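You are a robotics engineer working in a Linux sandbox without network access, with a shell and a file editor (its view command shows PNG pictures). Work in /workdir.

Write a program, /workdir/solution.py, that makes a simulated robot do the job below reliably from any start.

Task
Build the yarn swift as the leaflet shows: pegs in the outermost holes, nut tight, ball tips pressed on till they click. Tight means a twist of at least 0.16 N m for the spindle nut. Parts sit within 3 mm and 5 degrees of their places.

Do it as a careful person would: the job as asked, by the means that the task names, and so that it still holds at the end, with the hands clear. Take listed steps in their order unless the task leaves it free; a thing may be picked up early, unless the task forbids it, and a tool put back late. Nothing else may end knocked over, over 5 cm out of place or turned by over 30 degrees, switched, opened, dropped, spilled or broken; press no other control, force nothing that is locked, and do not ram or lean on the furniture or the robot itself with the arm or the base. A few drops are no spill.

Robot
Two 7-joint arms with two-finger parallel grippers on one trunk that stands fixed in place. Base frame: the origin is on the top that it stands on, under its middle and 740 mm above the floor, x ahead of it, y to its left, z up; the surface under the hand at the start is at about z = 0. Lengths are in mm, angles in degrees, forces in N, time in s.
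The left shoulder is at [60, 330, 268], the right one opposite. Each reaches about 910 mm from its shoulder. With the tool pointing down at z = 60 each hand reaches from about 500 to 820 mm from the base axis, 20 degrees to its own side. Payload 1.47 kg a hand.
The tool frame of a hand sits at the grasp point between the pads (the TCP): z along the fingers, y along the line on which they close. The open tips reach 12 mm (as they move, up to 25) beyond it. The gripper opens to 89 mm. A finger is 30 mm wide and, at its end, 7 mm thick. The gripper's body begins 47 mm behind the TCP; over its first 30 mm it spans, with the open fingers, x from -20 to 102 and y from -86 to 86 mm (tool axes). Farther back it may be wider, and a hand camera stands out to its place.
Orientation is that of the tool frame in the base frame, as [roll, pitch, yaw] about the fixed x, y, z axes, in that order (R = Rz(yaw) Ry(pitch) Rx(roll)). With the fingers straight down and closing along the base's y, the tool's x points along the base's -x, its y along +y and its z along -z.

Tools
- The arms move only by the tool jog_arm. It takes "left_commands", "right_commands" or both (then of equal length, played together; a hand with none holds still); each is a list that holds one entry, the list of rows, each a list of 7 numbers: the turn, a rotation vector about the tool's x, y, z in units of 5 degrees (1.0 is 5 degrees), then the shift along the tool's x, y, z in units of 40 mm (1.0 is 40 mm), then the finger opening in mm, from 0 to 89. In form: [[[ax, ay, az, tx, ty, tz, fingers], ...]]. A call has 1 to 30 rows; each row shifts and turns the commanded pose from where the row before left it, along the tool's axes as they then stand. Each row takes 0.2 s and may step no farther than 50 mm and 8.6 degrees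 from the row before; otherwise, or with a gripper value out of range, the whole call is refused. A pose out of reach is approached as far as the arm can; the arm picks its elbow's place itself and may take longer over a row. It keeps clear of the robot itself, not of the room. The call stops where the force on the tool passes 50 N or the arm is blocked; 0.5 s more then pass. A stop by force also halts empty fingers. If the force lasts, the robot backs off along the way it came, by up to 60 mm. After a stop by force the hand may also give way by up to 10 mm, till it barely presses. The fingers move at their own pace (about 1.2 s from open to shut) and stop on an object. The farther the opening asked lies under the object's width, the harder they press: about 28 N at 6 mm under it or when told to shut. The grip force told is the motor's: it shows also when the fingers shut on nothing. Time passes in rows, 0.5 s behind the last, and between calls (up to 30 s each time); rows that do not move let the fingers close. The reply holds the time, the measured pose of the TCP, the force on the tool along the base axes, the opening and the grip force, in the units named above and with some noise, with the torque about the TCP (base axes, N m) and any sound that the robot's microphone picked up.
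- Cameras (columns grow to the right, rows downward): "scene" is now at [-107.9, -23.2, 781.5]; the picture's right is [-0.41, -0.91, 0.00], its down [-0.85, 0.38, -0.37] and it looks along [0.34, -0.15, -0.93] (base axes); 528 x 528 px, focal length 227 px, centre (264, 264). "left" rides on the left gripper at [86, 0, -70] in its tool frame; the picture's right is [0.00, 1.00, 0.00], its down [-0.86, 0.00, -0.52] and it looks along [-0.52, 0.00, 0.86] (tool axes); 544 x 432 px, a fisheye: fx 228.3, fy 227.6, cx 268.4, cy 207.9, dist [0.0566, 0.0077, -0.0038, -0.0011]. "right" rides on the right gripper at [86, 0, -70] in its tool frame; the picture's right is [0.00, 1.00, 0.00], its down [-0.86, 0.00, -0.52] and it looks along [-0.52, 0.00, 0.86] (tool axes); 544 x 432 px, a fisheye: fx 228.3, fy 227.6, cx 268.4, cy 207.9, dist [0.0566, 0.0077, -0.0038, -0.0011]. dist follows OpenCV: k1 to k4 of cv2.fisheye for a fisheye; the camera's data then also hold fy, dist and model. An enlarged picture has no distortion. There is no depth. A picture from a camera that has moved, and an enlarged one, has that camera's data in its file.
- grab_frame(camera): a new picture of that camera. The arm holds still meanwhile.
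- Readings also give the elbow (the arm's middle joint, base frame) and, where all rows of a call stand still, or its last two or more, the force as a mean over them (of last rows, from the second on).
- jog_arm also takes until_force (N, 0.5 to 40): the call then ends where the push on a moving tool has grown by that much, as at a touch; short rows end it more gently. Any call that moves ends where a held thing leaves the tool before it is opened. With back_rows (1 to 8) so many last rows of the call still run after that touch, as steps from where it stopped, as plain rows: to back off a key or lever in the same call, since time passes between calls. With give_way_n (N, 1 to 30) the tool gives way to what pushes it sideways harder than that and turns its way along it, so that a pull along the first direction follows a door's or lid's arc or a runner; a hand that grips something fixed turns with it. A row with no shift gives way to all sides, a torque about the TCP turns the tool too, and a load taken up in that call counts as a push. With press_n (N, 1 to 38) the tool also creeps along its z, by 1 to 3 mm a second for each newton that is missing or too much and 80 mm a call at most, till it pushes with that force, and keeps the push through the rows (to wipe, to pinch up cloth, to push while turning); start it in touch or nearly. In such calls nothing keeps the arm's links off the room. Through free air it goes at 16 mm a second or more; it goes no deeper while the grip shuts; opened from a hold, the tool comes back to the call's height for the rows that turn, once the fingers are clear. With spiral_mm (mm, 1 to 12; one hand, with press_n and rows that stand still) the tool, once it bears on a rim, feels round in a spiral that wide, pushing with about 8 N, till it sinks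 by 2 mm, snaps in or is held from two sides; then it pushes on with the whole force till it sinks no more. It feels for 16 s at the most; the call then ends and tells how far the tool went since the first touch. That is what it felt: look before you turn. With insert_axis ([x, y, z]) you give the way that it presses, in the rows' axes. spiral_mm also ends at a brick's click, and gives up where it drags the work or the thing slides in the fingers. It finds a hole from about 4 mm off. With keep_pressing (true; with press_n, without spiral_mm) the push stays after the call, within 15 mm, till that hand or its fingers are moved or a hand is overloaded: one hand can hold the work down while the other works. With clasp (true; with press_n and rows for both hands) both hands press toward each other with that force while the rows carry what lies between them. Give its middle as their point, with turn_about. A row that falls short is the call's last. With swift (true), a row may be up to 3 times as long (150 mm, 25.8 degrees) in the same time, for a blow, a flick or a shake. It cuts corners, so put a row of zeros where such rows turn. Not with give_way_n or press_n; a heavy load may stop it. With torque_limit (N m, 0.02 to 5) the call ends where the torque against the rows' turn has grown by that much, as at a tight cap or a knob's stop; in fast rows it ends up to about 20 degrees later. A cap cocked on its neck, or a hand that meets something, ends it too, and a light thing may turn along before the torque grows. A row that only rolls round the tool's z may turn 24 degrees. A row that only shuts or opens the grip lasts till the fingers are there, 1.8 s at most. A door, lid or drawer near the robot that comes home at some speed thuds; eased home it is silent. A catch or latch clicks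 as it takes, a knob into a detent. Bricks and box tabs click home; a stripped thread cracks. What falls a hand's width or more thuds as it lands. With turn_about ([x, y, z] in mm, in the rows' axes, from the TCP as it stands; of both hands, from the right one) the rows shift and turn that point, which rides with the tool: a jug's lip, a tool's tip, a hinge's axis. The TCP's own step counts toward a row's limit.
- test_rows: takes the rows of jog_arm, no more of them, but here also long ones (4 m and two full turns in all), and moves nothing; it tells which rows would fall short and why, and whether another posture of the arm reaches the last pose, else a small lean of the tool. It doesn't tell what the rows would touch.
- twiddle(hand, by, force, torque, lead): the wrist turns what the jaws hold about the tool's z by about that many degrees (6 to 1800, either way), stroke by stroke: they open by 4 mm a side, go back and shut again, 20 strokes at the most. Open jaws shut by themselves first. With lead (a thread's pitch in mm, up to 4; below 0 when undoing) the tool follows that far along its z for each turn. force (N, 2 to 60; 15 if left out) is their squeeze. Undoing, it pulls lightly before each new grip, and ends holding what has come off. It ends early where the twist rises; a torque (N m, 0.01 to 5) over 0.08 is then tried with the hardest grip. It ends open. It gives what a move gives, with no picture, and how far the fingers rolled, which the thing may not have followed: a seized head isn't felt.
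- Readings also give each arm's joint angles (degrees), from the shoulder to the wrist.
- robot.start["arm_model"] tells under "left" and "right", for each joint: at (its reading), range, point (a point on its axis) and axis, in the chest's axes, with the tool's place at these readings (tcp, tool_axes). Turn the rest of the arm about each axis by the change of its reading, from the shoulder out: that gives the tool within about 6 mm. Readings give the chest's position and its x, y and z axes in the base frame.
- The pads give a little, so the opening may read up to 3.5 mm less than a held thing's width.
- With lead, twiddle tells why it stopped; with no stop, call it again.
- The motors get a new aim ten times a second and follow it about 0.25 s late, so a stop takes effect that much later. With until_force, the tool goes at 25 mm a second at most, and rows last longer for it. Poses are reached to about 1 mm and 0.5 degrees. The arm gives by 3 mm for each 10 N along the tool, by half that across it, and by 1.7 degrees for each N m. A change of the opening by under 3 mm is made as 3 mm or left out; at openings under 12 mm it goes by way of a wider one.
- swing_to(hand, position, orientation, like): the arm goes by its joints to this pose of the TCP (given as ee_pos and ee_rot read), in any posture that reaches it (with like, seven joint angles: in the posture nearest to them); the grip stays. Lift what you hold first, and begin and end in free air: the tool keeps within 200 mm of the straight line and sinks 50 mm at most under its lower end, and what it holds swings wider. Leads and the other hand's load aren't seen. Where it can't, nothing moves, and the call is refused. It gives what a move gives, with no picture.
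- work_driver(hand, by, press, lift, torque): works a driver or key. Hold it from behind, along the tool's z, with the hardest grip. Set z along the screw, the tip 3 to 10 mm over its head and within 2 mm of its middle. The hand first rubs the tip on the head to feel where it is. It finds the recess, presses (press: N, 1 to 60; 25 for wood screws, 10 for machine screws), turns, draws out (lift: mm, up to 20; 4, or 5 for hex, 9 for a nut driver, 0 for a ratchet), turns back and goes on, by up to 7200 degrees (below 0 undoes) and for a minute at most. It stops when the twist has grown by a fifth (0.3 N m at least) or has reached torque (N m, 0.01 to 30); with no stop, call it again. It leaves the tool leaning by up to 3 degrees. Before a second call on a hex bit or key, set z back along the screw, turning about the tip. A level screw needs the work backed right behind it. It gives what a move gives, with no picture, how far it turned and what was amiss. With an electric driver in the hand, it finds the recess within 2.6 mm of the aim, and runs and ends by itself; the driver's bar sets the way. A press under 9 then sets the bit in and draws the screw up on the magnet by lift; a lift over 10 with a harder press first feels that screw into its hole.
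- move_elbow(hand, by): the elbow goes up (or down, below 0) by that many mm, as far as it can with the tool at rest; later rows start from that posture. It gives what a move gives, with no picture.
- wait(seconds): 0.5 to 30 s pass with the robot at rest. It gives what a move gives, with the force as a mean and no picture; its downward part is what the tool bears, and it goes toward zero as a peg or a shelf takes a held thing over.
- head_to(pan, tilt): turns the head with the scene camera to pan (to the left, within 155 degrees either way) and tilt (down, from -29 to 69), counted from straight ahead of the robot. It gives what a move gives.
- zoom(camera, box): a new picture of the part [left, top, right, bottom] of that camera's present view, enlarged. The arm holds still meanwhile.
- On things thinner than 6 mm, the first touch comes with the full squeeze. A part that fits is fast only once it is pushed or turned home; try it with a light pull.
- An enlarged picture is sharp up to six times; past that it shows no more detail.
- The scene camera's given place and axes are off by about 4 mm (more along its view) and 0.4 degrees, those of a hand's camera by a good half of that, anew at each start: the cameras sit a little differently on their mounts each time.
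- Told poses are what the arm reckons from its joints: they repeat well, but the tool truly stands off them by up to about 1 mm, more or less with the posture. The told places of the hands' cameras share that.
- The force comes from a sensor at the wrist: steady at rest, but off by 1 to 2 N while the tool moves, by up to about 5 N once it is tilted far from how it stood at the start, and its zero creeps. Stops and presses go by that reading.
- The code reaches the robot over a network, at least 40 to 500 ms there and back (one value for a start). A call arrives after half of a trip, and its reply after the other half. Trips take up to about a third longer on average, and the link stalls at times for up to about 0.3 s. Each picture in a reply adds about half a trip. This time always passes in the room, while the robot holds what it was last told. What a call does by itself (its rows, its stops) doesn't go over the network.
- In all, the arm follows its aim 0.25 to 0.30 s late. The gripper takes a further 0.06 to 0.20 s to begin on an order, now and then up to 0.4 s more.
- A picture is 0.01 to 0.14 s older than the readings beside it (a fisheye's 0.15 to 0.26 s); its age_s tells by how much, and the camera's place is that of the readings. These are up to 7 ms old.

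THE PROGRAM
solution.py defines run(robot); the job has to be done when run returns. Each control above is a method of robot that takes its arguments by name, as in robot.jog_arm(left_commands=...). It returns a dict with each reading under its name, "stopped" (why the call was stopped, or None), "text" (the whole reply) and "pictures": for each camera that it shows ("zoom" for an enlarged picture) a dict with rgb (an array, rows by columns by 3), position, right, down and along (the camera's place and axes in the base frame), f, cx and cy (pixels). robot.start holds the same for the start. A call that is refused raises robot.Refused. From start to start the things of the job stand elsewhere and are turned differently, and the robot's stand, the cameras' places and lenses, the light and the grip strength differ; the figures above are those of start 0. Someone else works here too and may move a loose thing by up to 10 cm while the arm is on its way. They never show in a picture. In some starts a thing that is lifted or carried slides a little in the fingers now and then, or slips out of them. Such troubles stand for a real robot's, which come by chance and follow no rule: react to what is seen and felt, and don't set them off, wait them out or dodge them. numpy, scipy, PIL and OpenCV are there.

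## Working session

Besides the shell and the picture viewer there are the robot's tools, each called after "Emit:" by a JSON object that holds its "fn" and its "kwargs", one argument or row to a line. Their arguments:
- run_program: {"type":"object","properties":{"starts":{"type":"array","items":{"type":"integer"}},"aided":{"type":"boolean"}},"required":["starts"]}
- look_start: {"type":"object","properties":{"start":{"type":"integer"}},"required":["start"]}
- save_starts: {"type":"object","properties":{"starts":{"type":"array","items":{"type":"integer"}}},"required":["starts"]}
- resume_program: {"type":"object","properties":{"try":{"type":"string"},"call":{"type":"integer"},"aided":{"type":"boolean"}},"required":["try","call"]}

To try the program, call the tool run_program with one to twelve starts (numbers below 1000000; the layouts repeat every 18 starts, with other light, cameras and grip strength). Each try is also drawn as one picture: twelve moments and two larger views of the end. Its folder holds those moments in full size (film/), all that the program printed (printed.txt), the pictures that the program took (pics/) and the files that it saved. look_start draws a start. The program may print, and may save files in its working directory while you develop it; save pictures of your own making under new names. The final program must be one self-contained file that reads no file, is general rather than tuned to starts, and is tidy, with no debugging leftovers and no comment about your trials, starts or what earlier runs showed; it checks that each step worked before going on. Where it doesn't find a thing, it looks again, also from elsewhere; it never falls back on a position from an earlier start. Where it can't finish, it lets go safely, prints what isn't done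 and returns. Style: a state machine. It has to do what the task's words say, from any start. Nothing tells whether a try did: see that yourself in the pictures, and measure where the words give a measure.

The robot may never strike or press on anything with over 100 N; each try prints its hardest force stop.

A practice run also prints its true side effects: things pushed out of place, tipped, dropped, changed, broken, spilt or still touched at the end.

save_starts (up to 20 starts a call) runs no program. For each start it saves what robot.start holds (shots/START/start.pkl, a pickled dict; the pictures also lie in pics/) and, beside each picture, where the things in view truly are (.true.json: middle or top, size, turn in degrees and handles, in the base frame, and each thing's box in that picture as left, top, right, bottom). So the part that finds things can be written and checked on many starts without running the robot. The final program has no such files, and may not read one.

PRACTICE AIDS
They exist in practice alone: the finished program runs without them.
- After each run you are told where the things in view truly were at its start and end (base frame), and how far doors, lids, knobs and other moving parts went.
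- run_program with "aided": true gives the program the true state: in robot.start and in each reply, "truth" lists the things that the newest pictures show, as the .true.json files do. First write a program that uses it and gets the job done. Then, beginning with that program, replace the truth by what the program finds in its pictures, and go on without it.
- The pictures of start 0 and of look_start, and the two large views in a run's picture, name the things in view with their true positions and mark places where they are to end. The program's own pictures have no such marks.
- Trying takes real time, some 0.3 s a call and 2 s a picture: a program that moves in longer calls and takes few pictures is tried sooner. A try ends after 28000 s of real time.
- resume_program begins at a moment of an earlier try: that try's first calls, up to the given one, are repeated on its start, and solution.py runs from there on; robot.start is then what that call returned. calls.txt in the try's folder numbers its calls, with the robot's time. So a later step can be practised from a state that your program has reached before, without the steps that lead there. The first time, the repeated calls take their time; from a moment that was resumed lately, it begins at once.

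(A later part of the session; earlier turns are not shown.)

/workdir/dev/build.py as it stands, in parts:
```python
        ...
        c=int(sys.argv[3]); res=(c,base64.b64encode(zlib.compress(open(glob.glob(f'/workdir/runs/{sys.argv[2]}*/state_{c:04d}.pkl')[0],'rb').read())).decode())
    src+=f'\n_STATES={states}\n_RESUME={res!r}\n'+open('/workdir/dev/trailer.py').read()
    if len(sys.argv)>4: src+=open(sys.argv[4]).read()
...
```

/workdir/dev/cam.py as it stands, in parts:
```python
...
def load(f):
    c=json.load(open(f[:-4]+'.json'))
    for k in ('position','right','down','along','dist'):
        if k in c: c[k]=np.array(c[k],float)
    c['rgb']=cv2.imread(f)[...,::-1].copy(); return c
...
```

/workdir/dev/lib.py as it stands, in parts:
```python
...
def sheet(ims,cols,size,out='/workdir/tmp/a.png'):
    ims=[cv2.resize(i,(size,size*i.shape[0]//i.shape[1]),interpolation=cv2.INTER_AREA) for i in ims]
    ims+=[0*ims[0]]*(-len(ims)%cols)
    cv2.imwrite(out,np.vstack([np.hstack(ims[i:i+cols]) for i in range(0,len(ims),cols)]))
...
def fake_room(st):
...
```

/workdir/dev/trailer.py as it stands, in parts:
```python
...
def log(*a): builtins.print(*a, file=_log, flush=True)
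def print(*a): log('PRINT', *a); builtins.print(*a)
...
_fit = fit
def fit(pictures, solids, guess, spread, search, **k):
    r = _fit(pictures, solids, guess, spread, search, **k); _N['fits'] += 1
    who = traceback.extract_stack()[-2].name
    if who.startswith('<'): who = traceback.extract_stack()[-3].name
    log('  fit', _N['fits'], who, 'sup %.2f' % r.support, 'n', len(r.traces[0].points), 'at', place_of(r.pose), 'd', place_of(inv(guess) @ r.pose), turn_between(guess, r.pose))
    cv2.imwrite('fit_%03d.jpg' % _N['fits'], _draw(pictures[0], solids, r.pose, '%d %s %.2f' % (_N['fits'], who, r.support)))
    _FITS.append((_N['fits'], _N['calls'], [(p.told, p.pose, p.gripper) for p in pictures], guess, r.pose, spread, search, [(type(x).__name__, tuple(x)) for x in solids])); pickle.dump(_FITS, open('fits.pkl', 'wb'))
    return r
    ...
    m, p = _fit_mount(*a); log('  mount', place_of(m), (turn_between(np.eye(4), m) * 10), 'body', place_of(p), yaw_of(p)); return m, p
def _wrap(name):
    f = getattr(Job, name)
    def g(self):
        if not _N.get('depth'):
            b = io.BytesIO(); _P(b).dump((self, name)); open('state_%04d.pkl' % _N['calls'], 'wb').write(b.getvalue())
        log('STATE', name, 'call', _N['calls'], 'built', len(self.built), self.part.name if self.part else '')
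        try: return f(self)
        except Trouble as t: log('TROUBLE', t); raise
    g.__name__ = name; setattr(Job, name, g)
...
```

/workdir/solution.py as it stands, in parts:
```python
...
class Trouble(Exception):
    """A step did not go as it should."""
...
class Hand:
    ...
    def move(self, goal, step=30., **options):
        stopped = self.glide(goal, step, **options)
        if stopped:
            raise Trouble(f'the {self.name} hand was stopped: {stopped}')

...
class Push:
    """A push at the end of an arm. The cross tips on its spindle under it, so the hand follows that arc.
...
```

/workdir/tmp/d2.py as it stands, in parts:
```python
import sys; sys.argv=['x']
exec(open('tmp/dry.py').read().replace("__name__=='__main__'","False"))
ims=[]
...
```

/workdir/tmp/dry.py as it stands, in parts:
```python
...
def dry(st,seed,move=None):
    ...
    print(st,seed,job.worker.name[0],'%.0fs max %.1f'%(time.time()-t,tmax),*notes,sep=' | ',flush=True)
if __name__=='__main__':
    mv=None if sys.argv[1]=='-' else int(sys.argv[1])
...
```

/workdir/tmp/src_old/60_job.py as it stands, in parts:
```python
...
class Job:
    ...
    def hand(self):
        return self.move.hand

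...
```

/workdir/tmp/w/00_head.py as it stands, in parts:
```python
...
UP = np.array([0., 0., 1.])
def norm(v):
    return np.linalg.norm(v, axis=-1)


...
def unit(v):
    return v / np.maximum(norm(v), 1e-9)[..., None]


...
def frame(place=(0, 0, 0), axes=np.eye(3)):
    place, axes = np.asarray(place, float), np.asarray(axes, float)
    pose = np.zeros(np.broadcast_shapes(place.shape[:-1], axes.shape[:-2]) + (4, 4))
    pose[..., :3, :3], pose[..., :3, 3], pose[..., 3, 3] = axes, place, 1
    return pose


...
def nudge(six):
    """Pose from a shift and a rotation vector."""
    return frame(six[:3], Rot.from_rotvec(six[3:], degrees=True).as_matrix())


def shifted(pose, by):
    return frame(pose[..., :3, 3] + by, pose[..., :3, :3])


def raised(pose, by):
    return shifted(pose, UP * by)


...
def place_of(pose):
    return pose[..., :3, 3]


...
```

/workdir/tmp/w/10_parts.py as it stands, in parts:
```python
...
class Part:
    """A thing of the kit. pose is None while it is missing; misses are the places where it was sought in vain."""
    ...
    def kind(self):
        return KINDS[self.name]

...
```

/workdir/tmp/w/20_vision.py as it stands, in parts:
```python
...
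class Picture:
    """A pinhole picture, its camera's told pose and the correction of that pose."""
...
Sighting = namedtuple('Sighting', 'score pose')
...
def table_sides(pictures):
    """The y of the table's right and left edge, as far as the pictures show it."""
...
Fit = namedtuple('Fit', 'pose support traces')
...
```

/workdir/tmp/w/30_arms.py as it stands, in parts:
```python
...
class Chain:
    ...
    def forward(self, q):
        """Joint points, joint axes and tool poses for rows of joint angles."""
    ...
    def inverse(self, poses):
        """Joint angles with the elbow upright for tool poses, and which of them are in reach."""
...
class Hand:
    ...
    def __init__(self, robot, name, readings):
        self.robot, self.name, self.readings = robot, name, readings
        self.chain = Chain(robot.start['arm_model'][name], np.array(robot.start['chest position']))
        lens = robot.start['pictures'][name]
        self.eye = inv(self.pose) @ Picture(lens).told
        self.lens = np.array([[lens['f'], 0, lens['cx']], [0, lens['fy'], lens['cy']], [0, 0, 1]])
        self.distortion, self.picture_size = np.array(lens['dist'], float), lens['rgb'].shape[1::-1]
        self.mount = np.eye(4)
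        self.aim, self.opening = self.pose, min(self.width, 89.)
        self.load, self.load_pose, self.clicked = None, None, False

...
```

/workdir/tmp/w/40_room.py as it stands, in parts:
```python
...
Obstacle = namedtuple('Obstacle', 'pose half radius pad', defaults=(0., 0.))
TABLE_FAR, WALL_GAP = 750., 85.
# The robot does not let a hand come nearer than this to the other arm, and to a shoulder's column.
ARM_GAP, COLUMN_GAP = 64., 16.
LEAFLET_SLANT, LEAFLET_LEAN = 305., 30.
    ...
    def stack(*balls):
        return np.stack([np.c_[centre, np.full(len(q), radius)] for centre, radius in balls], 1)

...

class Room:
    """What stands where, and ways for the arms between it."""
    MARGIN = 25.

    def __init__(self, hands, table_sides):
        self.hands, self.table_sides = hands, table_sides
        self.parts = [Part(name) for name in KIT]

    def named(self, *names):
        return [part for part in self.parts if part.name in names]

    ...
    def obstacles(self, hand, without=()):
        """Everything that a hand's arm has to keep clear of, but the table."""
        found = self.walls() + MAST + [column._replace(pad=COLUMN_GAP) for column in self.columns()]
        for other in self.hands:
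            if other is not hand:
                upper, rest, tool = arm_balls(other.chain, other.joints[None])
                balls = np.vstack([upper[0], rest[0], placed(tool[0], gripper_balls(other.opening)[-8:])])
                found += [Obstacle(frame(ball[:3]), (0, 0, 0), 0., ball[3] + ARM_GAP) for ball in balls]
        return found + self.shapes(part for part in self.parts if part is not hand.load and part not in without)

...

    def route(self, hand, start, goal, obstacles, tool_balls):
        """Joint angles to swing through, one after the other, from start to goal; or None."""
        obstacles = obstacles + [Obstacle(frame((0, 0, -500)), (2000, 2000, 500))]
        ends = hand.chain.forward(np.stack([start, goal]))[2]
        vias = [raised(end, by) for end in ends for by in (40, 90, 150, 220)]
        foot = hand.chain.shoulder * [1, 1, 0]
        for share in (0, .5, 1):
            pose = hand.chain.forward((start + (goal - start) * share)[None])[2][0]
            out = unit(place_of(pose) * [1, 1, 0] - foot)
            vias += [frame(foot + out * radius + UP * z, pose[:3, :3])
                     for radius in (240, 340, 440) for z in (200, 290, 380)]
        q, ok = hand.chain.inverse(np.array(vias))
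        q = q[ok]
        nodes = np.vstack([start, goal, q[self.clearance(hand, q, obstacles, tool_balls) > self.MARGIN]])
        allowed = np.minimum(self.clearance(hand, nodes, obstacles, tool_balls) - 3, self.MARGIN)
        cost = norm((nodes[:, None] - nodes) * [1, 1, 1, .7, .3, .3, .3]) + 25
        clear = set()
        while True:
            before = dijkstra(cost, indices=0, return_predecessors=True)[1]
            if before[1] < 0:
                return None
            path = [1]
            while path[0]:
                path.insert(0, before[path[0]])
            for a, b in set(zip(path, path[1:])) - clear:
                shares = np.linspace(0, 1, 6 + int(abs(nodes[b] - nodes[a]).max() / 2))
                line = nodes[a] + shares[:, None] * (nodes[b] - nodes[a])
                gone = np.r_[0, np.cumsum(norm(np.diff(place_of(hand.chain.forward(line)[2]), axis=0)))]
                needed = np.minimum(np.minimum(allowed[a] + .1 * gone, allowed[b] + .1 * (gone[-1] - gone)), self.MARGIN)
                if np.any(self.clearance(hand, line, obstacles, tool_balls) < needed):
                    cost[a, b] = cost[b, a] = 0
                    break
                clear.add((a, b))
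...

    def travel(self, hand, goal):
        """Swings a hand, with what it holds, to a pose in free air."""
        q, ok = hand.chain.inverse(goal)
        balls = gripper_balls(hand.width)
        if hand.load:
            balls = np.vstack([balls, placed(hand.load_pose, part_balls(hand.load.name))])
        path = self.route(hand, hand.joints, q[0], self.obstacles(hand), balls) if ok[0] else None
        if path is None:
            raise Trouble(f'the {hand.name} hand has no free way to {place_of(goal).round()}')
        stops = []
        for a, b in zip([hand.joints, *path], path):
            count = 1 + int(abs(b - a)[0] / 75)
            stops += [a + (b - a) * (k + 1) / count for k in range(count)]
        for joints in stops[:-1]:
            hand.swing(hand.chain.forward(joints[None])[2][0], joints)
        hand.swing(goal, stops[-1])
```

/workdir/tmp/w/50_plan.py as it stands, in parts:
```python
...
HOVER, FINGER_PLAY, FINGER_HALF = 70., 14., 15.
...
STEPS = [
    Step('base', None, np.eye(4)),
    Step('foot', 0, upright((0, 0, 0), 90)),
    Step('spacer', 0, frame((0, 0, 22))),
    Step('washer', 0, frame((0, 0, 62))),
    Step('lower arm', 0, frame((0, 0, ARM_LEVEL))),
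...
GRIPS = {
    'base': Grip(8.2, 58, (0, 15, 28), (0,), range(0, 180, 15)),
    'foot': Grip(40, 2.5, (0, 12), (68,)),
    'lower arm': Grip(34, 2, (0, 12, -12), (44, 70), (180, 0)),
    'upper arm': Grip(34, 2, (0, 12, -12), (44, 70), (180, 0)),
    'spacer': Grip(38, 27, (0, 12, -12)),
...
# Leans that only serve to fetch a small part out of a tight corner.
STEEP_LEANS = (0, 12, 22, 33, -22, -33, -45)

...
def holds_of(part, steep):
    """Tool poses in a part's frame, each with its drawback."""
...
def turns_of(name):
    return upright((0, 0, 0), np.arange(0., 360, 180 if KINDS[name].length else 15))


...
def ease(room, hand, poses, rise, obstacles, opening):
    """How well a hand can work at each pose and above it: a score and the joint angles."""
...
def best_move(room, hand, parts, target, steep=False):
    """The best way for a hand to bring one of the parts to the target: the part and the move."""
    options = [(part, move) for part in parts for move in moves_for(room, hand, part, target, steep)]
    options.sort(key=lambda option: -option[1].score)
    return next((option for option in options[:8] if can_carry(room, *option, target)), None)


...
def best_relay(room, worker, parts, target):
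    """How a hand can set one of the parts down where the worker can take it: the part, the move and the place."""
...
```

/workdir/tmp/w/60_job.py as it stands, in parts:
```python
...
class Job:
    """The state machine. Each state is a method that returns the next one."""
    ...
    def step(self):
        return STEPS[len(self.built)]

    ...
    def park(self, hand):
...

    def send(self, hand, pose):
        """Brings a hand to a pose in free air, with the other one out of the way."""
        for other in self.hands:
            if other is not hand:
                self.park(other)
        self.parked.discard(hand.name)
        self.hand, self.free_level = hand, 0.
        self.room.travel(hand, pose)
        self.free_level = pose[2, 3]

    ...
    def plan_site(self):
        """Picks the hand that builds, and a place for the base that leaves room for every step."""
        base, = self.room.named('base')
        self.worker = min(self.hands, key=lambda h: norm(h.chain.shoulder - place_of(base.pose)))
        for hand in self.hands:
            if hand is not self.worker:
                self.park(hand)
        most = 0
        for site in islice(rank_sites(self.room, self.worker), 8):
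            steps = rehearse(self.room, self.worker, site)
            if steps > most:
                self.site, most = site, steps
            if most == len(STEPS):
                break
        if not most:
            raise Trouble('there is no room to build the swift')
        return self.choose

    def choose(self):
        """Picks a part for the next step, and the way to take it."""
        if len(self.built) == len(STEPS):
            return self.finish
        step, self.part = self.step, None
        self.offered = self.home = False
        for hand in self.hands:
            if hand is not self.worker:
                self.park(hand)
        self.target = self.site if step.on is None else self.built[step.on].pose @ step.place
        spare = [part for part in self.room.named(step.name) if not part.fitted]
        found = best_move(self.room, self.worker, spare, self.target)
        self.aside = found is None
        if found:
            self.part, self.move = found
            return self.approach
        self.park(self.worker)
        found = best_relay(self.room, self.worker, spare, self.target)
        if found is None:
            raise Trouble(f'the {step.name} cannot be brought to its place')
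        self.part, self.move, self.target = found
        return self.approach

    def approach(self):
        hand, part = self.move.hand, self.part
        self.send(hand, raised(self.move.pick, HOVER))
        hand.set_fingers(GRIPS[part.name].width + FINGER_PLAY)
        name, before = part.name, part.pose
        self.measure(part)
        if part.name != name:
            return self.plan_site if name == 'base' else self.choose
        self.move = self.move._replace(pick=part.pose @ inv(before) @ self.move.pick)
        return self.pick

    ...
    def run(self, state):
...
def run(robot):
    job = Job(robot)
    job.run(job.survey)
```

```bash
cd /workdir && cp tmp/w/*.py src/ && python3 - <<'E'
def sub(f,a,b):
    s=open(f).read(); assert s.count(a)==1,(f,a,s.count(a)); open(f,'w').write(s.replace(a,b))
def cut(f,a,b,new):
    s=open(f).read(); i=s.index(a); j=s.index(b,i); open(f,'w').write(s[:i]+new+s[j:])
R='src/40_room.py'
cut(R,"    def route(","    def travel",'''    def route(self, hand, start, goal, obstacles, tool_balls):
        """Joint angles to swing through, one after the other, from start to goal; or None."""
        obstacles = obstacles + [Obstacle(frame((0, 0, -500)), (2000, 2000, 500))]
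        ends = hand.chain.forward(np.stack([start, goal]))[2]
        vias = [raised(end, by) for end in ends for by in (40, 90, 150, 220)]
        vias += [shifted(end, (by, 0, by / 2)) for end in ends for by in (70, 150)]
        foot = hand.chain.shoulder * [1, 1, 0]
        for share in (0, .5, 1):
            pose = hand.chain.forward((start + (goal - start) * share)[None])[2][0]
            out = unit(place_of(pose) * [1, 1, 0] - foot)
            vias += [frame(foot + out * radius + UP * z, pose[:3, :3])
                     for radius in (240, 340, 440) for z in (200, 290, 380)]
        q, ok = hand.chain.inverse(np.array(vias))
        q = np.vstack([q[ok], *hand.trail])

        def clearance(joints):
            return self.clearance(hand, joints, obstacles, tool_balls)

        for margin in (self.MARGIN, self.MARGIN / 3):
            path = shortest_way(hand.chain, np.vstack([start, goal, q[clearance(q) > margin]]), clearance, margin)
            if path is not None:
                return path
        return None

''')
sub(R,"class Room:",'''def shortest_way(chain, nodes, clearance, margin):
    """The joint angles on the way from the first node to the second; near these two it may pass closer than margin."""
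    allowed = np.minimum(clearance(nodes) - 3, margin)
    cost = norm((nodes[:, None] - nodes) * [1, 1, 1, .7, .3, .3, .3]) + 25
    clear = set()
    while True:
        before = dijkstra(cost, indices=0, return_predecessors=True)[1]
        if before[1] < 0:
            return None
        path = [1]
        while path[0]:
            path.insert(0, before[path[0]])
        for a, b in set(zip(path, path[1:])) - clear:
            line = np.linspace(nodes[a], nodes[b], 6 + int(abs(nodes[b] - nodes[a]).max() / 2))
            gone = np.r_[0, np.cumsum(norm(np.diff(place_of(chain.forward(line)[2]), axis=0)))] * margin / 250
            if np.any(clearance(line) < np.minimum(np.minimum(allowed[a] + gone, allowed[b] + gone[-1] - gone), margin)):
                cost[a, b] = cost[b, a] = 0
                break
            clear.add((a, b))
        else:
            return nodes[path[1:]]


class Room:''')
sub(R,"        stops = []\n        for a, b in zip([hand.joints, *path], path):","        stops, hand.trail = [], [hand.joints, *path]\n        for a, b in zip(hand.trail, path):")
sub('src/30_arms.py',"        self.aim, self.opening = self.pose, min(self.width, 89.)\n","        self.aim, self.opening, self.trail = self.pose, min(self.width, 89.), []\n")
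E
cat > tmp/d4.py <<'E'
import sys; sys.argv=['x']
exec(open('tmp/dry.py').read().replace("__name__=='__main__'","False"))
room=fake_room(10); job=Job.__new__(Job); Job.__init__(job,room.hands[0].robot); job.hands=room.hands; job.room=room
for h in room.hands: job.park(h)
room.parts=room.named('rack','peg','leaflet','ball')
for name in ('washer','nut'):
  print(name)
  for x in range(140,-21,-15):
    s=''
    for y in range(-100,-261,-10):
        p=Part(name,frame((x,y,0))); r=''
        for h in room.hands:
            obs=room.obstacles(h); best=max(ease(room,h,p.pose@turns_of(name)@hold,HOVER,obs,GRIPS[name].width+14)[0].max() for hold,_ in holds_of(p,True))
            r+=h.name[0] if best>-np.inf else '.'
        s+=r+' '
    print('%4d'%x,s)
E
python3 tmp/d4.py
```

```text
washer
 140 lr lr lr lr lr lr lr lr lr lr lr lr lr lr lr lr .r 
 125 lr lr lr lr lr lr lr lr lr lr lr lr lr lr .r .r .. 
 110 lr lr lr lr lr lr lr lr lr lr lr lr lr .r .r .. .. 
  95 lr lr lr lr lr lr lr lr lr lr lr lr lr .r .. .. .. 
  80 lr lr lr lr lr lr lr lr lr lr lr lr .r .r .. .. .. 
  65 lr lr lr lr lr lr lr lr lr lr lr .r .r .r .. .. .. 
  50 lr lr lr lr lr lr lr lr lr lr lr .r .r .. .. .. .. 
  35 lr lr lr lr lr lr lr lr lr lr lr .r .r .r .. .. .. 
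  20 lr lr lr lr lr lr lr lr lr lr lr .r .r .r .. .. .. 
   5 lr lr lr lr lr lr lr lr lr lr .r lr .r .r .r .. .. 
 -10 .r lr lr lr lr lr lr lr lr lr lr .r .r .r .r .r .r 
nut
 140 lr lr lr lr lr lr lr lr lr lr lr lr lr lr lr lr .r 
 125 lr lr lr lr lr lr lr lr lr lr lr lr lr lr lr .r .. 
 110 lr lr lr lr lr lr lr lr lr lr lr lr lr .r .r .. .. 
  95 lr lr lr lr lr lr lr lr lr lr lr lr lr .r .. .. .. 
  80 lr lr lr lr lr lr lr lr lr lr lr lr .r .r .. .. .. 
  65 lr lr lr lr lr lr lr lr lr lr lr lr .r .r .. .. .. 
  50 lr lr lr lr lr lr lr lr lr lr lr .r .r .r .. .. .. 
  35 lr lr lr lr lr lr lr lr lr lr lr .r .r .r .. .. .. 
  20 lr lr lr lr lr lr lr lr lr lr lr .r .r .r .. .. .. 
   5 lr lr lr lr lr lr lr lr lr lr .r lr .r .r .r .. .. 
 -10 .r lr lr lr lr lr lr lr lr lr lr .r .r .r .r .r .r 
```

Emit:
{"fn": "save_starts", "kwargs": {
  "starts": [28,46]
}}

```text
shots/28: start.pkl, 
shots/46: start.pkl, 
```

```bash
cd /workdir && for s in 10 28 46; do echo $s; python3 - $s <<'E'
import json,glob,sys
for f in sorted(glob.glob(f'shots/{sys.argv[1]}/pics/*scene*.true.json')):
    t=json.load(open(f)); t=t if isinstance(t,list) else t.get('things',t)
    print([(x.get('name'),x.get('middle') or x.get('top')) for x in t][:9])
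E
done
```

```text
10
28
46
```

```bash
cd /workdir && ls shots/28 shots/28/pics shots/10/pics; for s in 10 28 46; do echo $s; cat shots/$s/pics/*.true.json | tr -d ' \n' | cut -c1-900; echo; done
```

```text
shots/10/pics:
000_left.json
000_left.png
000_right.json
000_right.png
000_scene.json
000_scene.png

shots/28:
pics
start.pkl

shots/28/pics:
000_left.json
000_left.png
000_right.json
000_right.png
000_scene.json
000_scene.png
10

28

46
cat: 'shots/10/pics/*.true.json': No such file or directory
cat: 'shots/28/pics/*.true.json': No such file or directory
cat: 'shots/46/pics/*.true.json': No such file or directory
```

```bash
cd /workdir && python3 - <<'E'
exec(open('dev/lib.py').read())
sheet([cv2.imread(f'shots/{s}/pics/000_scene.png') for s in (10,28,46)],3,528)
for s in (10,28,46):
    st=pickle.load(open(f'shots/{s}/start.pkl','rb')); print(st['left_ee_pos'],st['right_ee_pos'],st['pictures']['scene']['position'], table_sides([Picture(st['pictures']['scene'])]))
E
```

```text
[370.6, 367.5, 331.3] [462.6, -11.7, 377.5] [-105.7   22.8  782.9] (np.float64(-520.0), np.float64(880.0))
[367.5, 282.0, 346.5] [508.1, -68.5, 341.7] [-108.    21.8  781. ] (np.float64(-520.0), np.float64(880.0))
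[398.6, 452.7, 355.7] [387.2, -58.3, 316.8] [-105.4   23.1  783.3] (np.float64(-520.0), np.float64(870.0))
```

View /workdir/tmp/a.png

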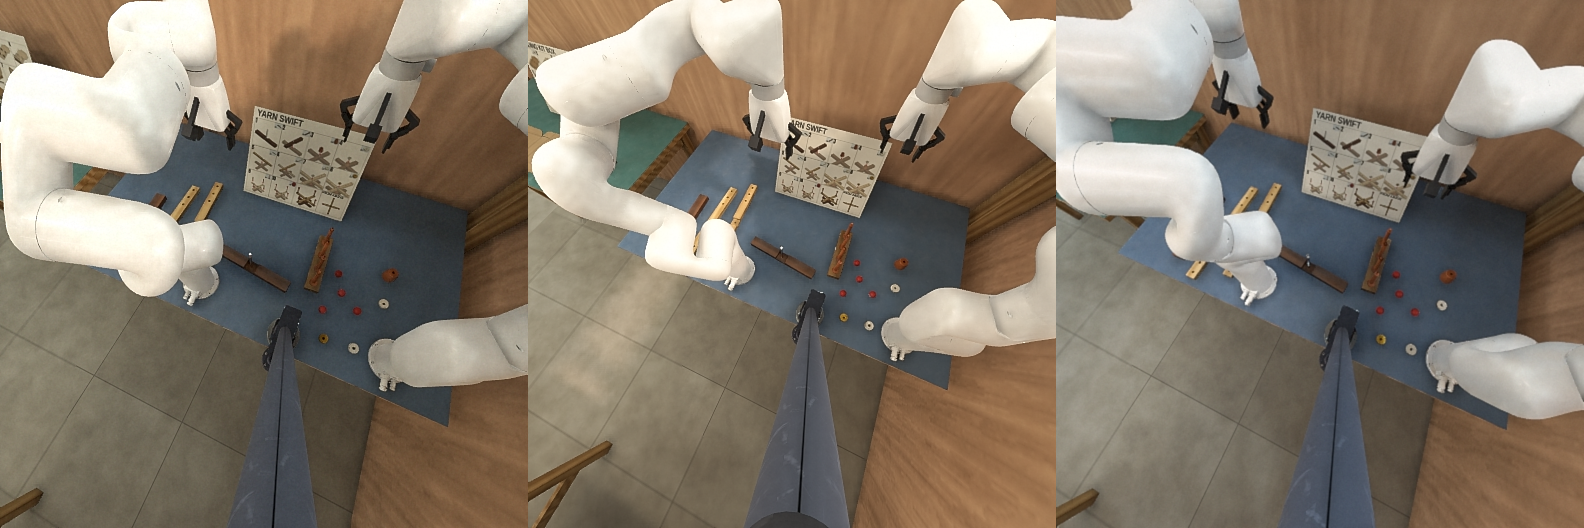

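```bash
cd /workdir && python3 - <<'E'
def sub(f,a,b):
    s=open(f).read(); assert s.count(a)==1,(f,a,s.count(a)); open(f,'w').write(s.replace(a,b))
def cut(f,a,b,new):
    s=open(f).read(); i=s.index(a); j=s.index(b,i); open(f,'w').write(s[:i]+new+s[j:])
R='src/40_room.py'
sub(R,"# The robot does not let a hand come nearer than this to the other arm, and to a shoulder's column.\n","# Nearer than this to the other arm, or to a shoulder's column, the robot may refuse a move.\n")
sub(R,"column._replace(pad=COLUMN_GAP)","column._replace(pad=COLUMN_GAP - self.leeway)")
sub(R,"ball[3] + ARM_GAP)","ball[3] + ARM_GAP - self.leeway)")
sub(R,"self.hands, self.table_sides = hands, table_sides","self.hands, self.table_sides, self.leeway = hands, table_sides, 0.")
sub('src/50_plan.py',"STEEP_LEANS = (0, 12, 22, 33, -22, -33, -45)","STEEP_LEANS = (0, 12, 20, 27, 33, -20, -27, -35, -45)")
cut('src/60_job.py',"    def choose(self)","    def approach",'''    def choose(self):
        """Picks a part for the next step, and the way to take it; if need be it is first set down elsewhere."""
        if len(self.built) == len(STEPS):
            return self.finish
        step, self.part = self.step, None
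        self.offered = self.home = False
        self.target = self.site if step.on is None else self.built[step.on].pose @ step.place
        spare = [part for part in self.room.named(step.name) if not part.fitted]
        self.park_others(self.worker)
        for self.room.leeway in (0., 12.):
            found = best_move(self.room, self.worker, spare, self.target)
            self.aside = found is None
            if found:
                self.part, self.move = found
                return self.approach
            self.park(self.worker)
            found = best_relay(self.room, self.worker, spare, self.target)
            if found:
                self.part, self.move, self.target = found
                return self.approach
        raise Trouble(f'the {step.name} cannot be brought to its place')

''')
J='src/60_job.py'
sub(J,'''        for other in self.hands:
            if other is not hand:
                self.park(other)
        self.parked.discard''','''        self.park_others(hand)
        self.parked.discard''')
sub(J,'''        for hand in self.hands:
            if hand is not self.worker:
                self.park(hand)
        most = 0''','''        self.park_others(self.worker)
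        most = 0''')
sub(J,"    def send(self",'''    def park_others(self, hand):
        for other in self.hands:
            if other is not hand:
                self.park(other)

    def send(self''')
T='dev/trailer.py'
sub(T,"def fit(pictures, solids, guess, spread, search, **k):\n    r = _fit(pictures, solids, guess, spread, search, **k)","def fit(pictures, solids, guess, spread, search, *k):\n    r = _fit(pictures, solids, guess, spread, search, *k)")
sub(T,"def _wrap(name):",'''_follow = Push.follow
def _f(s, poses):
    _follow(s, poses); log('     push F %.1f h %.1f' % (s.force, s.height), np.array(s.drift), 'rock' if traceback.extract_stack()[-2].name == 'rock' else '')
Push.follow = _f
def _wrap(name):''')
E
python3 dev/build.py dev && python3 tmp/dry.py - 1 1 10 13 17 && python3 tmp/dry.py 6 1 3 5 11 && python3 tmp/dry.py 7 1 17; python3 tmp/dry.py 12 1 17; python3 tmp/dry.py 1 2 0; python3 -m pyflakes solution.py 2>&1 | head
```

```text
1 | 0 | l | 6s max 0.3 | relay nut7 l [150. 100.]
10 | 0 | l | 6s max 1.0 | relay washer6 r [300.  80.]
13 | 0 | l | 17s max 9.9 | relay washer6 l [240.  50.] | relay nut7 r [150.  80.]
17 | 0 | l | 6s max 0.5 | relay washer6 l [210.  40.] | relay nut7 l [210.  40.]
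3 | 0 | l | 7s max 2.0 | moved washer to [  79. -220.] | relay washer6 l [360. 120.] | relay nut7 l [300. 210.]
5 | 0 | l | 7s max 2.1 | moved washer to [  87. -229.] | relay washer6 l [270. -20.] | relay nut7 l [300.  10.]
11 | 0 | l | 7s max 0.3 | moved washer to [  38. -230.] | FAIL 6 the washer cannot be brought to its place
17 | 0 | l | 7s max 0.5 | relay washer6 l [210.  40.] | moved nut to [  79. -162.] | relay nut7 l [210.  40.]
17 | 0 | l | 6s max 0.5 | relay washer6 l [210.  40.] | relay nut7 l [210.  40.] | moved ball to [  60. -135.]
0 | 0 | r | 4s max 0.2 | moved foot to [334. 251.]
0 | 1 | r | 4s max 0.2 | moved foot to [301. 223.]
python3.13: No module named pyflakes
```

```bash
cd /workdir && cat > tmp/mock.py <<'E'
# kinematic stand-in for the robot, to shake out slips of the pen; injects random troubles
exec(open('dev/lib.py').read())
import traceback,random
class Mock:
    class Refused(Exception): pass
    def __init__(s,st,p): s.start=pickle.load(open(f'shots/{st}/start.pkl','rb')); s.r={k:v for k,v in s.start.items() if k!='pictures'}; s.p=p; s.n=0
    def set(s,n,P,q=None):
        h=s.H[n]; s.r[n+'_ee_pos']=place_of(P); s.r[n+'_ee_rot']=Rot.from_matrix(P[:3,:3]).as_euler('xyz',degrees=True)
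        if q is None:
            q,ok=h.chain.inverse(P); q=q[0]
            if not ok[0]: print('   out of reach',n,place_of(P).round(),q.round(),traceback.extract_stack()[-6].name,traceback.extract_stack()[-5].name)
        s.r[n+'_joint angles']=q
    def out(s,stopped=None,**k): s.n+=1; return dict(s.r,stopped=stopped,text='',**k)
    def swing_to(s,hand,position,orientation,like): s.set(hand,frame(position,Rot.from_euler('xyz',orientation,degrees=True).as_matrix()),np.array(like)); return s.out()
    def jog_arm(s,left_commands=None,right_commands=None,**o):
        n='left' if left_commands else 'right'; rows=np.array((left_commands or right_commands)[0]); assert 1<=len(rows)<=30
        P=s.H[n].aim
        for r in rows:
            assert norm(r[3:6])*40<=50 and norm(r[:3])*5<=8.6,r
            P=P@nudge([*(r[3:6]*40),*(r[:3]*5)])
        s.set(n,P); w=rows[-1,6]; j=s.job; who=[f.name for f in traceback.extract_stack()]
        if w>0: s.r[n+'_width'],s.r[n+'_finger_force']=w,0
        elif 'close_on' in who: s.r[n+'_width'],s.r[n+'_finger_force']=GRIPS[j.part.name].width-1,26
        elif s.r[n+'_finger_force']<1 or s.H[n].load and random.random()<s.p/10: s.r[n+'_width'],s.r[n+'_finger_force']=0,20
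        if 'tighten' in who: s.r[n+'_ft_torque']=[0,0,s.r[n+'_ft_torque'][2]+.05]
        return s.out()
    def twiddle(s,hand,**k): s.set(hand,s.job.move.put); s.r[hand+'_width'],s.r[hand+'_finger_force']=38,0; return s.out('tight')
    def zoom(s,camera,box):
        T=s.H[camera].pose@s.H[camera].eye
        return s.out(pictures={'zoom':dict(rgb=np.zeros((8,8,3)),position=place_of(T),right=T[:3,0],down=T[:3,1],along=T[:3,2],f=900,cx=272,cy=272)})
def mock(st,p=0,seed=0):
    global fit,shows,fit_mount,best_turn,sight,table_sides
    random.seed(seed); truth=fake_room(st); m=Mock(st,p); job=Job.__new__(Job)
    table_sides=lambda pics:truth.table_sides
    job.__init__(m); m.H={h.name:h for h in job.hands}; m.job=job
    fit=lambda pics,sol,g,*a:Fit(g,.9 if random.random()>p else .1,[]); fit_mount=lambda a,b,g:(np.eye(4),g); best_turn=lambda a,b,g,c:g
    def shows(pic,sol,pose): return .9 if not isinstance(sol[0],Notch) or job.part.name in('base','lower arm') else .1
    def sight(pic,kind,n): return [Sighting(.9,q.pose) for q in truth.parts if q.kind.patch==kind]
    f=Push.__dict__.get('_f',Push.follow); Push._f=f
    def follow(s,poses):
        f(s,poses); s.force=max(0,(12-s.lead[2])*.9); s.height=max(s.lead[2]*1.0,0); s.drift=[0,0]
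        if job.part.name=='ball' and s.force>12: s.hand.clicked=True
    Push.follow=follow
    job.run(job.survey); print(st,seed,'built',len(job.built),'calls',m.n,flush=True)
if __name__=='__main__':
    for a in sys.argv[2:]: mock(int(a),float(sys.argv[1]),int(a))
E
python3 tmp/mock.py 0 0 10 2>&1 | tail -30; python3 tmp/mock.py .12 2 2>&1 | tail -40
```

```text
The yarn swift is built.
0 0 built 16 calls 582
   out of reach left [194. 379. 218.] [-28. -79.   0. 167.   4.  91. -52.] follow follow
   out of reach left [193. 380. 213.] [-30. -79.   0. 168.   5.  91. -53.] follow follow
   out of reach left [193. 380. 211.] [-30. -80.   0. 169.   5.  90. -53.] follow follow
The yarn swift is built.
10 10 built 16 calls 600
the place for the washer is not where it was
the nut is not in the fingers as it was taken
the peg is not in the fingers as it was taken
the place for the peg is not where it was
the peg is not in the fingers as it was taken
the peg is not in the fingers as it was taken
the peg is not in the fingers as it was taken
the ball is not in the fingers as it was taken
the place for the ball is not where it was
the place for the ball is not where it was
the ball is not where it was seen
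the ball is not in the fingers as it was taken
The yarn swift is built.
2 2 built 16 calls 668
```

Emit:
{"fn": "run_program", "kwargs": {
  "starts": [19,20,21,22,23,24,28,29,30,31,34,35]
}}

```text
start 19: the program ran to its end; ended at 1200 s after 750 calls; force stops 0; side effects: none; picture: runs/033_start19/film.png
truly, at the start (base frame, mm): 
truly, at the end (base frame, mm): swift base middle [278.0, 329.0, 58.0], turned -38.0 degrees; cross foot middle [278.0, 328.0, 11.0], turned -128.0 degrees; spacer column middle [278.0, 329.0, 42.0], turned 11.0 degrees; bearing ring middle [279.0, 329.0, 92.0], turned -52.0 degrees; bearing ring middle [278.0, 329.0, 66.0], turned -12.0 degrees; swift arm middle [279.0, 329.0, 79.0], turned -43.0 degrees; swift arm middle [279.0, 329.0, 79.0], turned 47.0 degrees; yarn peg middle [134.0, 466.0, 130.0], turned 46.0 degrees; yarn peg middle [424.0, 192.0, 130.0], turned -44.0 degrees; yarn peg middle [141.0, 184.0, 130.0], turned -91.0 degrees; yarn peg middle [416.0, 473.0, 130.0], turned -13.0 degrees; spindle nut middle [278.0, 329.0, 105.0], turned 64.0 degrees; ball tip middle [141.0, 184.0, 189.0], turned 29.0 degrees; ball tip middle [416.0, 473.0, 189.0], turned 122.0 degrees; ball tip middle [423.0, 192.0, 190.0], turned 30.0 degrees; ball tip middle [134.0, 466.0, 189.0], turned 112.0 degrees
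the left hand was stopped: stopped in row 7 (left hand): the held thing left the tool; the commanded pose is now the measured one
the left arm was stopped: stopped (left hand): the held thing left the tool; the commanded pose is now the measured one
The yarn swift is built.

start 20: the program ran to its end; ended at 1179 s after 720 calls; force stops 0; side effects: none; picture: runs/033_start20/film.png
truly, at the start (base frame, mm): 
truly, at the end (base frame, mm): swift base middle [324.0, -285.0, 58.0], turned -44.0 degrees; cross foot middle [323.0, -285.0, 11.0], turned -134.0 degrees; spacer column middle [323.0, -285.0, 42.0], turned -14.0 degrees; bearing ring middle [323.0, -285.0, 92.0], turned -34.0 degrees; swift arm middle [324.0, -285.0, 79.0], turned -46.0 degrees; swift arm middle [324.0, -285.0, 79.0], turned 44.0 degrees; yarn peg middle [181.0, -424.0, 130.0], turned -46.0 degrees; yarn peg middle [466.0, -145.0, 130.0], turned -1.0 degrees; yarn peg middle [186.0, -142.0, 130.0], turned 27.0 degrees; yarn peg middle [463.0, -429.0, 130.0], turned -61.0 degrees; spindle nut middle [324.0, -285.0, 105.0], turned 104.0 degrees; ball tip middle [4.0, -589.0, 12.0], turned -1.0 degrees; ball tip middle [250.0, -126.0, 12.0], turned 0.0 degrees; ball tip middle [206.0, -735.0, 12.0], turned 8.0 degrees; ball tip middle [463.0, -429.0, 189.0], turned 54.0 degrees
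the ball does not go home
the ball is not in its place
the ball has caught on an edge
the ball has caught on an edge
the ball has caught on an edge
the ball has caught on an edge
the ball does not go home
Not done: ball, ball, ball

start 21: the program ran to its end; ended at 364 s after 246 calls; force stops 0; side effects: none; picture: runs/033_start21/film.png
truly, at the start (base frame, mm): 
truly, at the end (base frame, mm): 
the left hand was stopped: stopped in row 4 (left hand): the held thing left the tool; the commanded pose is now the measured one
the nut is not where it was seen
swing_to was refused: it found no way there; nothing moved
swing_to was refused: it found no way there; nothing moved
swing_to was refused: it found no way there; nothing moved
swing_to was refused: it found no way there; nothing moved
swing_to was refused: it found no way there; nothing moved
Not done: nut, peg, peg, peg, peg, ball, ball, ball, ball

start 22: the program ran to its end; ended at 1209 s after 689 calls; force stops 0; side effects: none; picture: runs/033_start22/film.png
truly, at the start (base frame, mm): 
truly, at the end (base frame, mm): swift base middle [272.0, -307.0, 58.0], turned -130.0 degrees; cross foot middle [272.0, -307.0, 11.0], turned -40.0 degrees; spacer column middle [271.0, -307.0, 42.0], turned 2.0 degrees; bearing ring middle [272.0, -308.0, 92.0], turned -1.0 degrees; swift arm middle [272.0, -307.0, 79.0], turned 47.0 degrees; swift arm middle [272.0, -307.0, 79.0], turned -43.0 degrees; yarn peg middle [126.0, -171.0, 130.0], turned 49.0 degrees; yarn peg middle [419.0, -442.0, 130.0], turned -58.0 degrees; yarn peg middle [137.0, -454.0, 130.0], turned -104.0 degrees; yarn peg middle [407.0, -160.0, 130.0], turned -28.0 degrees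; spindle nut middle [272.0, -307.0, 105.0], turned 135.0 degrees; ball tip middle [407.0, -161.0, 190.0], turned 114.0 degrees; ball tip middle [419.0, -442.0, 189.0], turned 46.0 degrees; ball tip middle [126.0, -171.0, 189.0], turned 142.0 degrees; ball tip middle [137.0, -454.0, 190.0], turned 4.0 degrees
The yarn swift is built.

start 23: the program ran to its end; ended at 1235 s after 693 calls; force stops 0; side effects: none; picture: runs/033_start23/film.png
truly, at the start (base frame, mm): 
truly, at the end (base frame, mm): swift base middle [278.0, 370.0, 58.0], turned -35.0 degrees; cross foot middle [278.0, 369.0, 11.0], turned -125.0 degrees; spacer column middle [277.0, 369.0, 42.0], turned -6.0 degrees; bearing ring middle [278.0, 370.0, 92.0], turned -115.0 degrees; swift arm middle [278.0, 369.0, 79.0], turned -37.0 degrees; swift arm middle [278.0, 369.0, 79.0], turned 53.0 degrees; yarn peg middle [157.0, 211.0, 130.0], turned -69.0 degrees; yarn peg middle [399.0, 528.0, 130.0], turned 8.0 degrees; yarn peg middle [120.0, 489.0, 130.0], turned 37.0 degrees; yarn peg middle [437.0, 249.0, 130.0], turned -53.0 degrees; spindle nut middle [278.0, 370.0, 105.0], turned 87.0 degrees; ball tip middle [157.0, 211.0, 189.0], turned 41.0 degrees; ball tip middle [437.0, 249.0, 189.0], turned 16.0 degrees; ball tip middle [399.0, 528.0, 189.0], turned 135.0 degrees; ball tip middle [121.0, 488.0, 190.0], turned 120.0 degrees
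The yarn swift is built.

start 24: the program ran to its end; ended at 1050 s after 502 calls; force stops 0; side effects: none; picture: runs/033_start24/film.png
truly, at the start (base frame, mm): 
truly, at the end (base frame, mm): swift base middle [271.0, -297.0, 58.0], turned -128.0 degrees; cross foot middle [271.0, -297.0, 11.0], turned -38.0 degrees; spacer column middle [271.0, -298.0, 42.0], turned -51.0 degrees; swift arm middle [271.0, -296.0, 79.0], turned 51.0 degrees; swift arm middle [271.0, -296.0, 79.0], turned -39.0 degrees; yarn peg middle [133.0, -563.0, 64.0], turned -99.0 degrees; yarn peg middle [188.0, -572.0, 64.0], turned -99.0 degrees; yarn peg middle [115.0, -373.0, 11.0], turned 147.0 degrees; yarn peg middle [395.0, -139.0, 129.0], turned -25.0 degrees; spindle nut middle [271.0, -297.0, 105.0], turned 52.0 degrees; ball tip middle [37.0, -582.0, 12.0], turned -11.0 degrees; ball tip middle [67.0, -669.0, 12.0], turned -31.0 degrees; ball tip middle [175.0, -718.0, 12.0], turned -12.0 degrees; ball tip middle [241.0, -665.0, 12.0], turned -17.0 degrees
the peg has caught on an edge
the peg has caught on an edge
the peg has caught on an edge
the peg has caught on an edge
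the peg has caught on an edge
the peg has caught on an edge
the peg does not go home
the peg is not in its place
the peg is not where it was seen
the peg is not where it was seen
the peg is not where it was seen
Not done: peg, peg, peg, ball, ball, ball, ball

start 28: the program ran to its end; ended at 1205 s after 689 calls; force stops 0; side effects: none; picture: runs/033_start28/film.png
truly, at the start (base frame, mm): 
truly, at the end (base frame, mm): swift base middle [319.0, 203.0, 58.0], turned -146.0 degrees; cross foot middle [319.0, 203.0, 11.0], turned -57.0 degrees; spacer column middle [319.0, 203.0, 42.0], turned -71.0 degrees; bearing ring middle [319.0, 202.0, 92.0], turned 46.0 degrees; bearing ring middle [319.0, 203.0, 66.0], turned -81.0 degrees; swift arm middle [319.0, 203.0, 79.0], turned 31.0 degrees; swift arm middle [319.0, 203.0, 79.0], turned -59.0 degrees; yarn peg middle [149.0, 99.0, 130.0], turned -89.0 degrees; yarn peg middle [490.0, 307.0, 130.0], turned -29.0 degrees; yarn peg middle [423.0, 32.0, 130.0], turned -74.0 degrees; yarn peg middle [216.0, 374.0, 130.0], turned -27.0 degrees; spindle nut middle [319.0, 203.0, 105.0], turned 50.0 degrees; ball tip middle [423.0, 32.0, 189.0], turned 67.0 degrees; ball tip middle [216.0, 374.0, 189.0], turned 88.0 degrees; ball tip middle [149.0, 99.0, 189.0], turned -9.0 degrees; ball tip middle [489.0, 307.0, 189.0], turned 73.0 degrees
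The yarn swift is built.

start 29: the program ran to its end; ended at 1374 s after 714 calls; force stops 0; side effects: none; picture: runs/033_start29/film.png
truly, at the start (base frame, mm): 
truly, at the end (base frame, mm): swift base middle [276.0, 266.0, 58.0], turned -60.0 degrees; cross foot middle [275.0, 265.0, 11.0], turned -149.0 degrees; spacer column middle [275.0, 266.0, 42.0], turned -24.0 degrees; bearing ring middle [276.0, 266.0, 92.0], turned -2.0 degrees; swift arm middle [276.0, 265.0, 79.0], turned -65.0 degrees; swift arm middle [276.0, 265.0, 79.0], turned 25.0 degrees; yarn peg middle [95.0, 180.0, 130.0], turned -125.0 degrees; yarn peg middle [361.0, 85.0, 130.0], turned -95.0 degrees; yarn peg middle [190.0, 447.0, 130.0], turned -18.0 degrees; yarn peg middle [456.0, 350.0, 130.0], turned -66.0 degrees; spindle nut middle [276.0, 266.0, 105.0], turned 52.0 degrees; ball tip middle [95.0, 180.0, 189.0], turned 42.0 degrees; ball tip middle [456.0, 350.0, 189.0], turned 81.0 degrees; ball tip middle [361.0, 85.0, 189.0], turned 40.0 degrees; ball tip middle [190.0, 447.0, 189.0], turned 103.0 degrees
the fingers did not close on the washer
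The yarn swift is built.

start 30: the program ran to its end; ended at 1056 s after 562 calls; force stops 0; side effects: none; picture: runs/033_start30/film.png
truly, at the start (base frame, mm): 
truly, at the end (base frame, mm): swift base middle [243.0, -259.0, 58.0], turned -117.0 degrees; cross foot middle [244.0, -260.0, 11.0], turned -27.0 degrees; spacer column middle [243.0, -260.0, 42.0], turned -12.0 degrees; bearing ring middle [243.0, -259.0, 66.0], turned 33.0 degrees; bearing ring middle [243.0, -259.0, 92.0], turned 5.0 degrees; swift arm middle [243.0, -259.0, 79.0], turned 58.0 degrees; swift arm middle [243.0, -259.0, 79.0], turned -32.0 degrees; yarn peg middle [54.0, -487.0, 64.0], turned -103.0 degrees; yarn peg middle [402.0, -261.0, 11.0], turned -7.0 degrees; yarn peg middle [137.0, -428.0, 130.0], turned -92.0 degrees; yarn peg middle [347.0, -89.0, 130.0], turned -17.0 degrees; spindle nut middle [243.0, -259.0, 105.0], turned 151.0 degrees; ball tip middle [64.0, -607.0, 12.0], turned 14.0 degrees; ball tip middle [147.0, -587.0, 12.0], turned 9.0 degrees; ball tip middle [332.0, -575.0, 12.0], turned -39.0 degrees; ball tip middle [391.0, -573.0, 12.0], turned -15.0 degrees
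the right hand was stopped: stopped in row 6 (right hand): the held thing left the tool; the commanded pose is now the measured one
the peg has caught on an edge
the peg does not go home
the peg does not go home
the peg does not go home
the peg does not go home
the peg is not in its place
the peg is not where it was seen
the peg is not where it was seen
Not done: peg, peg, ball, ball, ball, ball

start 31: the program ran to its end; ended at 906 s after 462 calls; force stops 0; side effects: none; picture: runs/033_start31/film.png
truly, at the start (base frame, mm): 
truly, at the end (base frame, mm): swift base middle [264.0, 242.0, 58.0], turned -59.0 degrees; cross foot middle [264.0, 242.0, 11.0], turned 31.0 degrees; spacer column middle [264.0, 242.0, 42.0], turned -46.0 degrees; bearing ring middle [263.0, 242.0, 92.0], turned 168.0 degrees; bearing ring middle [263.0, 242.0, 66.0], turned 3.0 degrees; swift arm middle [264.0, 242.0, 79.0], turned -64.0 degrees; swift arm middle [264.0, 243.0, 79.0], turned 26.0 degrees; yarn peg middle [129.0, -68.0, 64.0], turned -82.0 degrees; yarn peg middle [184.0, -61.0, 64.0], turned -82.0 degrees; yarn peg middle [238.0, -53.0, 64.0], turned -82.0 degrees; yarn peg middle [341.0, -63.0, 23.0], turned -118.0 degrees; spindle nut middle [264.0, 242.0, 105.0], turned -96.0 degrees; ball tip middle [58.0, -69.0, 12.0], turned 28.0 degrees; ball tip middle [152.0, -180.0, 12.0], turned 11.0 degrees; ball tip middle [207.0, -137.0, 12.0], turned -12.0 degrees; ball tip middle [289.0, -146.0, 12.0], turned 39.0 degrees
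the fingers did not close on the spacer
the peg has caught on an edge
the peg has caught on an edge
the peg has caught on an edge
the peg has caught on an edge
the peg has caught on an edge
the peg has caught on an edge
the peg has caught on an edge
Not done: peg, peg, peg, peg, ball, ball, ball, ball

start 34: the program ran to its end; ended at 840 s after 465 calls; force stops 0; side effects: none; picture: runs/033_start34/film.png
truly, at the start (base frame, mm): 
truly, at the end (base frame, mm): swift base middle [277.0, -234.0, 58.0], turned -165.0 degrees; cross foot middle [277.0, -235.0, 11.0], turned -75.0 degrees; spacer column middle [278.0, -235.0, 42.0], turned -95.0 degrees; swift arm middle [278.0, -234.0, 79.0], turned 49.0 degrees; swift arm middle [278.0, -233.0, 79.0], turned -42.0 degrees; yarn peg middle [205.0, -515.0, 64.0], turned -81.0 degrees; yarn peg middle [145.0, -383.0, 132.0], turned -72.0 degrees; yarn peg middle [409.0, -84.0, 130.0], turned -13.0 degrees; yarn peg middle [368.0, -489.0, 64.0], turned -81.0 degrees; spindle nut middle [277.0, -234.0, 105.0], turned 116.0 degrees; ball tip middle [73.0, -587.0, 12.0], turned -21.0 degrees; ball tip middle [121.0, -592.0, 12.0], turned -11.0 degrees; ball tip middle [187.0, -589.0, 12.0], turned 8.0 degrees; ball tip middle [347.0, -574.0, 12.0], turned -8.0 degrees
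the fingers did not close on the washer
the nut does not get tight
the peg is not in the fingers as it was taken
the peg has caught on an edge
the right hand was stopped: fell short
the right hand was stopped: fell short
the right hand was stopped: fell short
the right hand was stopped: fell short
the right hand was stopped: fell short
the right hand was stopped: fell short
Not done: peg, peg, peg, ball, ball, ball, ball

start 35: the program ran to its end; ended at 1304 s after 838 calls; force stops 0; side effects: none; picture: runs/033_start35/film.png
truly, at the start (base frame, mm): 
truly, at the end (base frame, mm): swift base middle [298.0, 203.0, 58.0], turned -57.0 degrees; cross foot middle [298.0, 203.0, 11.0], turned 33.0 degrees; spacer column middle [298.0, 203.0, 42.0], turned -82.0 degrees; bearing ring middle [299.0, 203.0, 92.0], turned 141.0 degrees; bearing ring middle [298.0, 203.0, 66.0], turned -50.0 degrees; swift arm middle [299.0, 203.0, 79.0], turned -59.0 degrees; swift arm middle [299.0, 202.0, 79.0], turned 31.0 degrees; yarn peg middle [127.0, 98.0, 130.0], turned -74.0 degrees; yarn peg middle [469.0, 306.0, 130.0], turned -12.0 degrees; yarn peg middle [194.0, 374.0, 130.0], turned 0.0 degrees; yarn peg middle [403.0, 32.0, 130.0], turned -60.0 degrees; spindle nut middle [298.0, 203.0, 105.0], turned -40.0 degrees; ball tip middle [194.0, 374.0, 189.0], turned 125.0 degrees; ball tip middle [127.0, 98.0, 189.0], turned 32.0 degrees; ball tip middle [402.0, 32.0, 189.0], turned 61.0 degrees; ball tip middle [469.0, 306.0, 189.0], turned 55.0 degrees
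the foot did not go over the spindle
the foot did not go over the spindle
the fingers did not close on the spacer
the left arm was stopped: stopped (left hand): the held thing left the tool; the commanded pose is now the measured one
The yarn swift is built.
```

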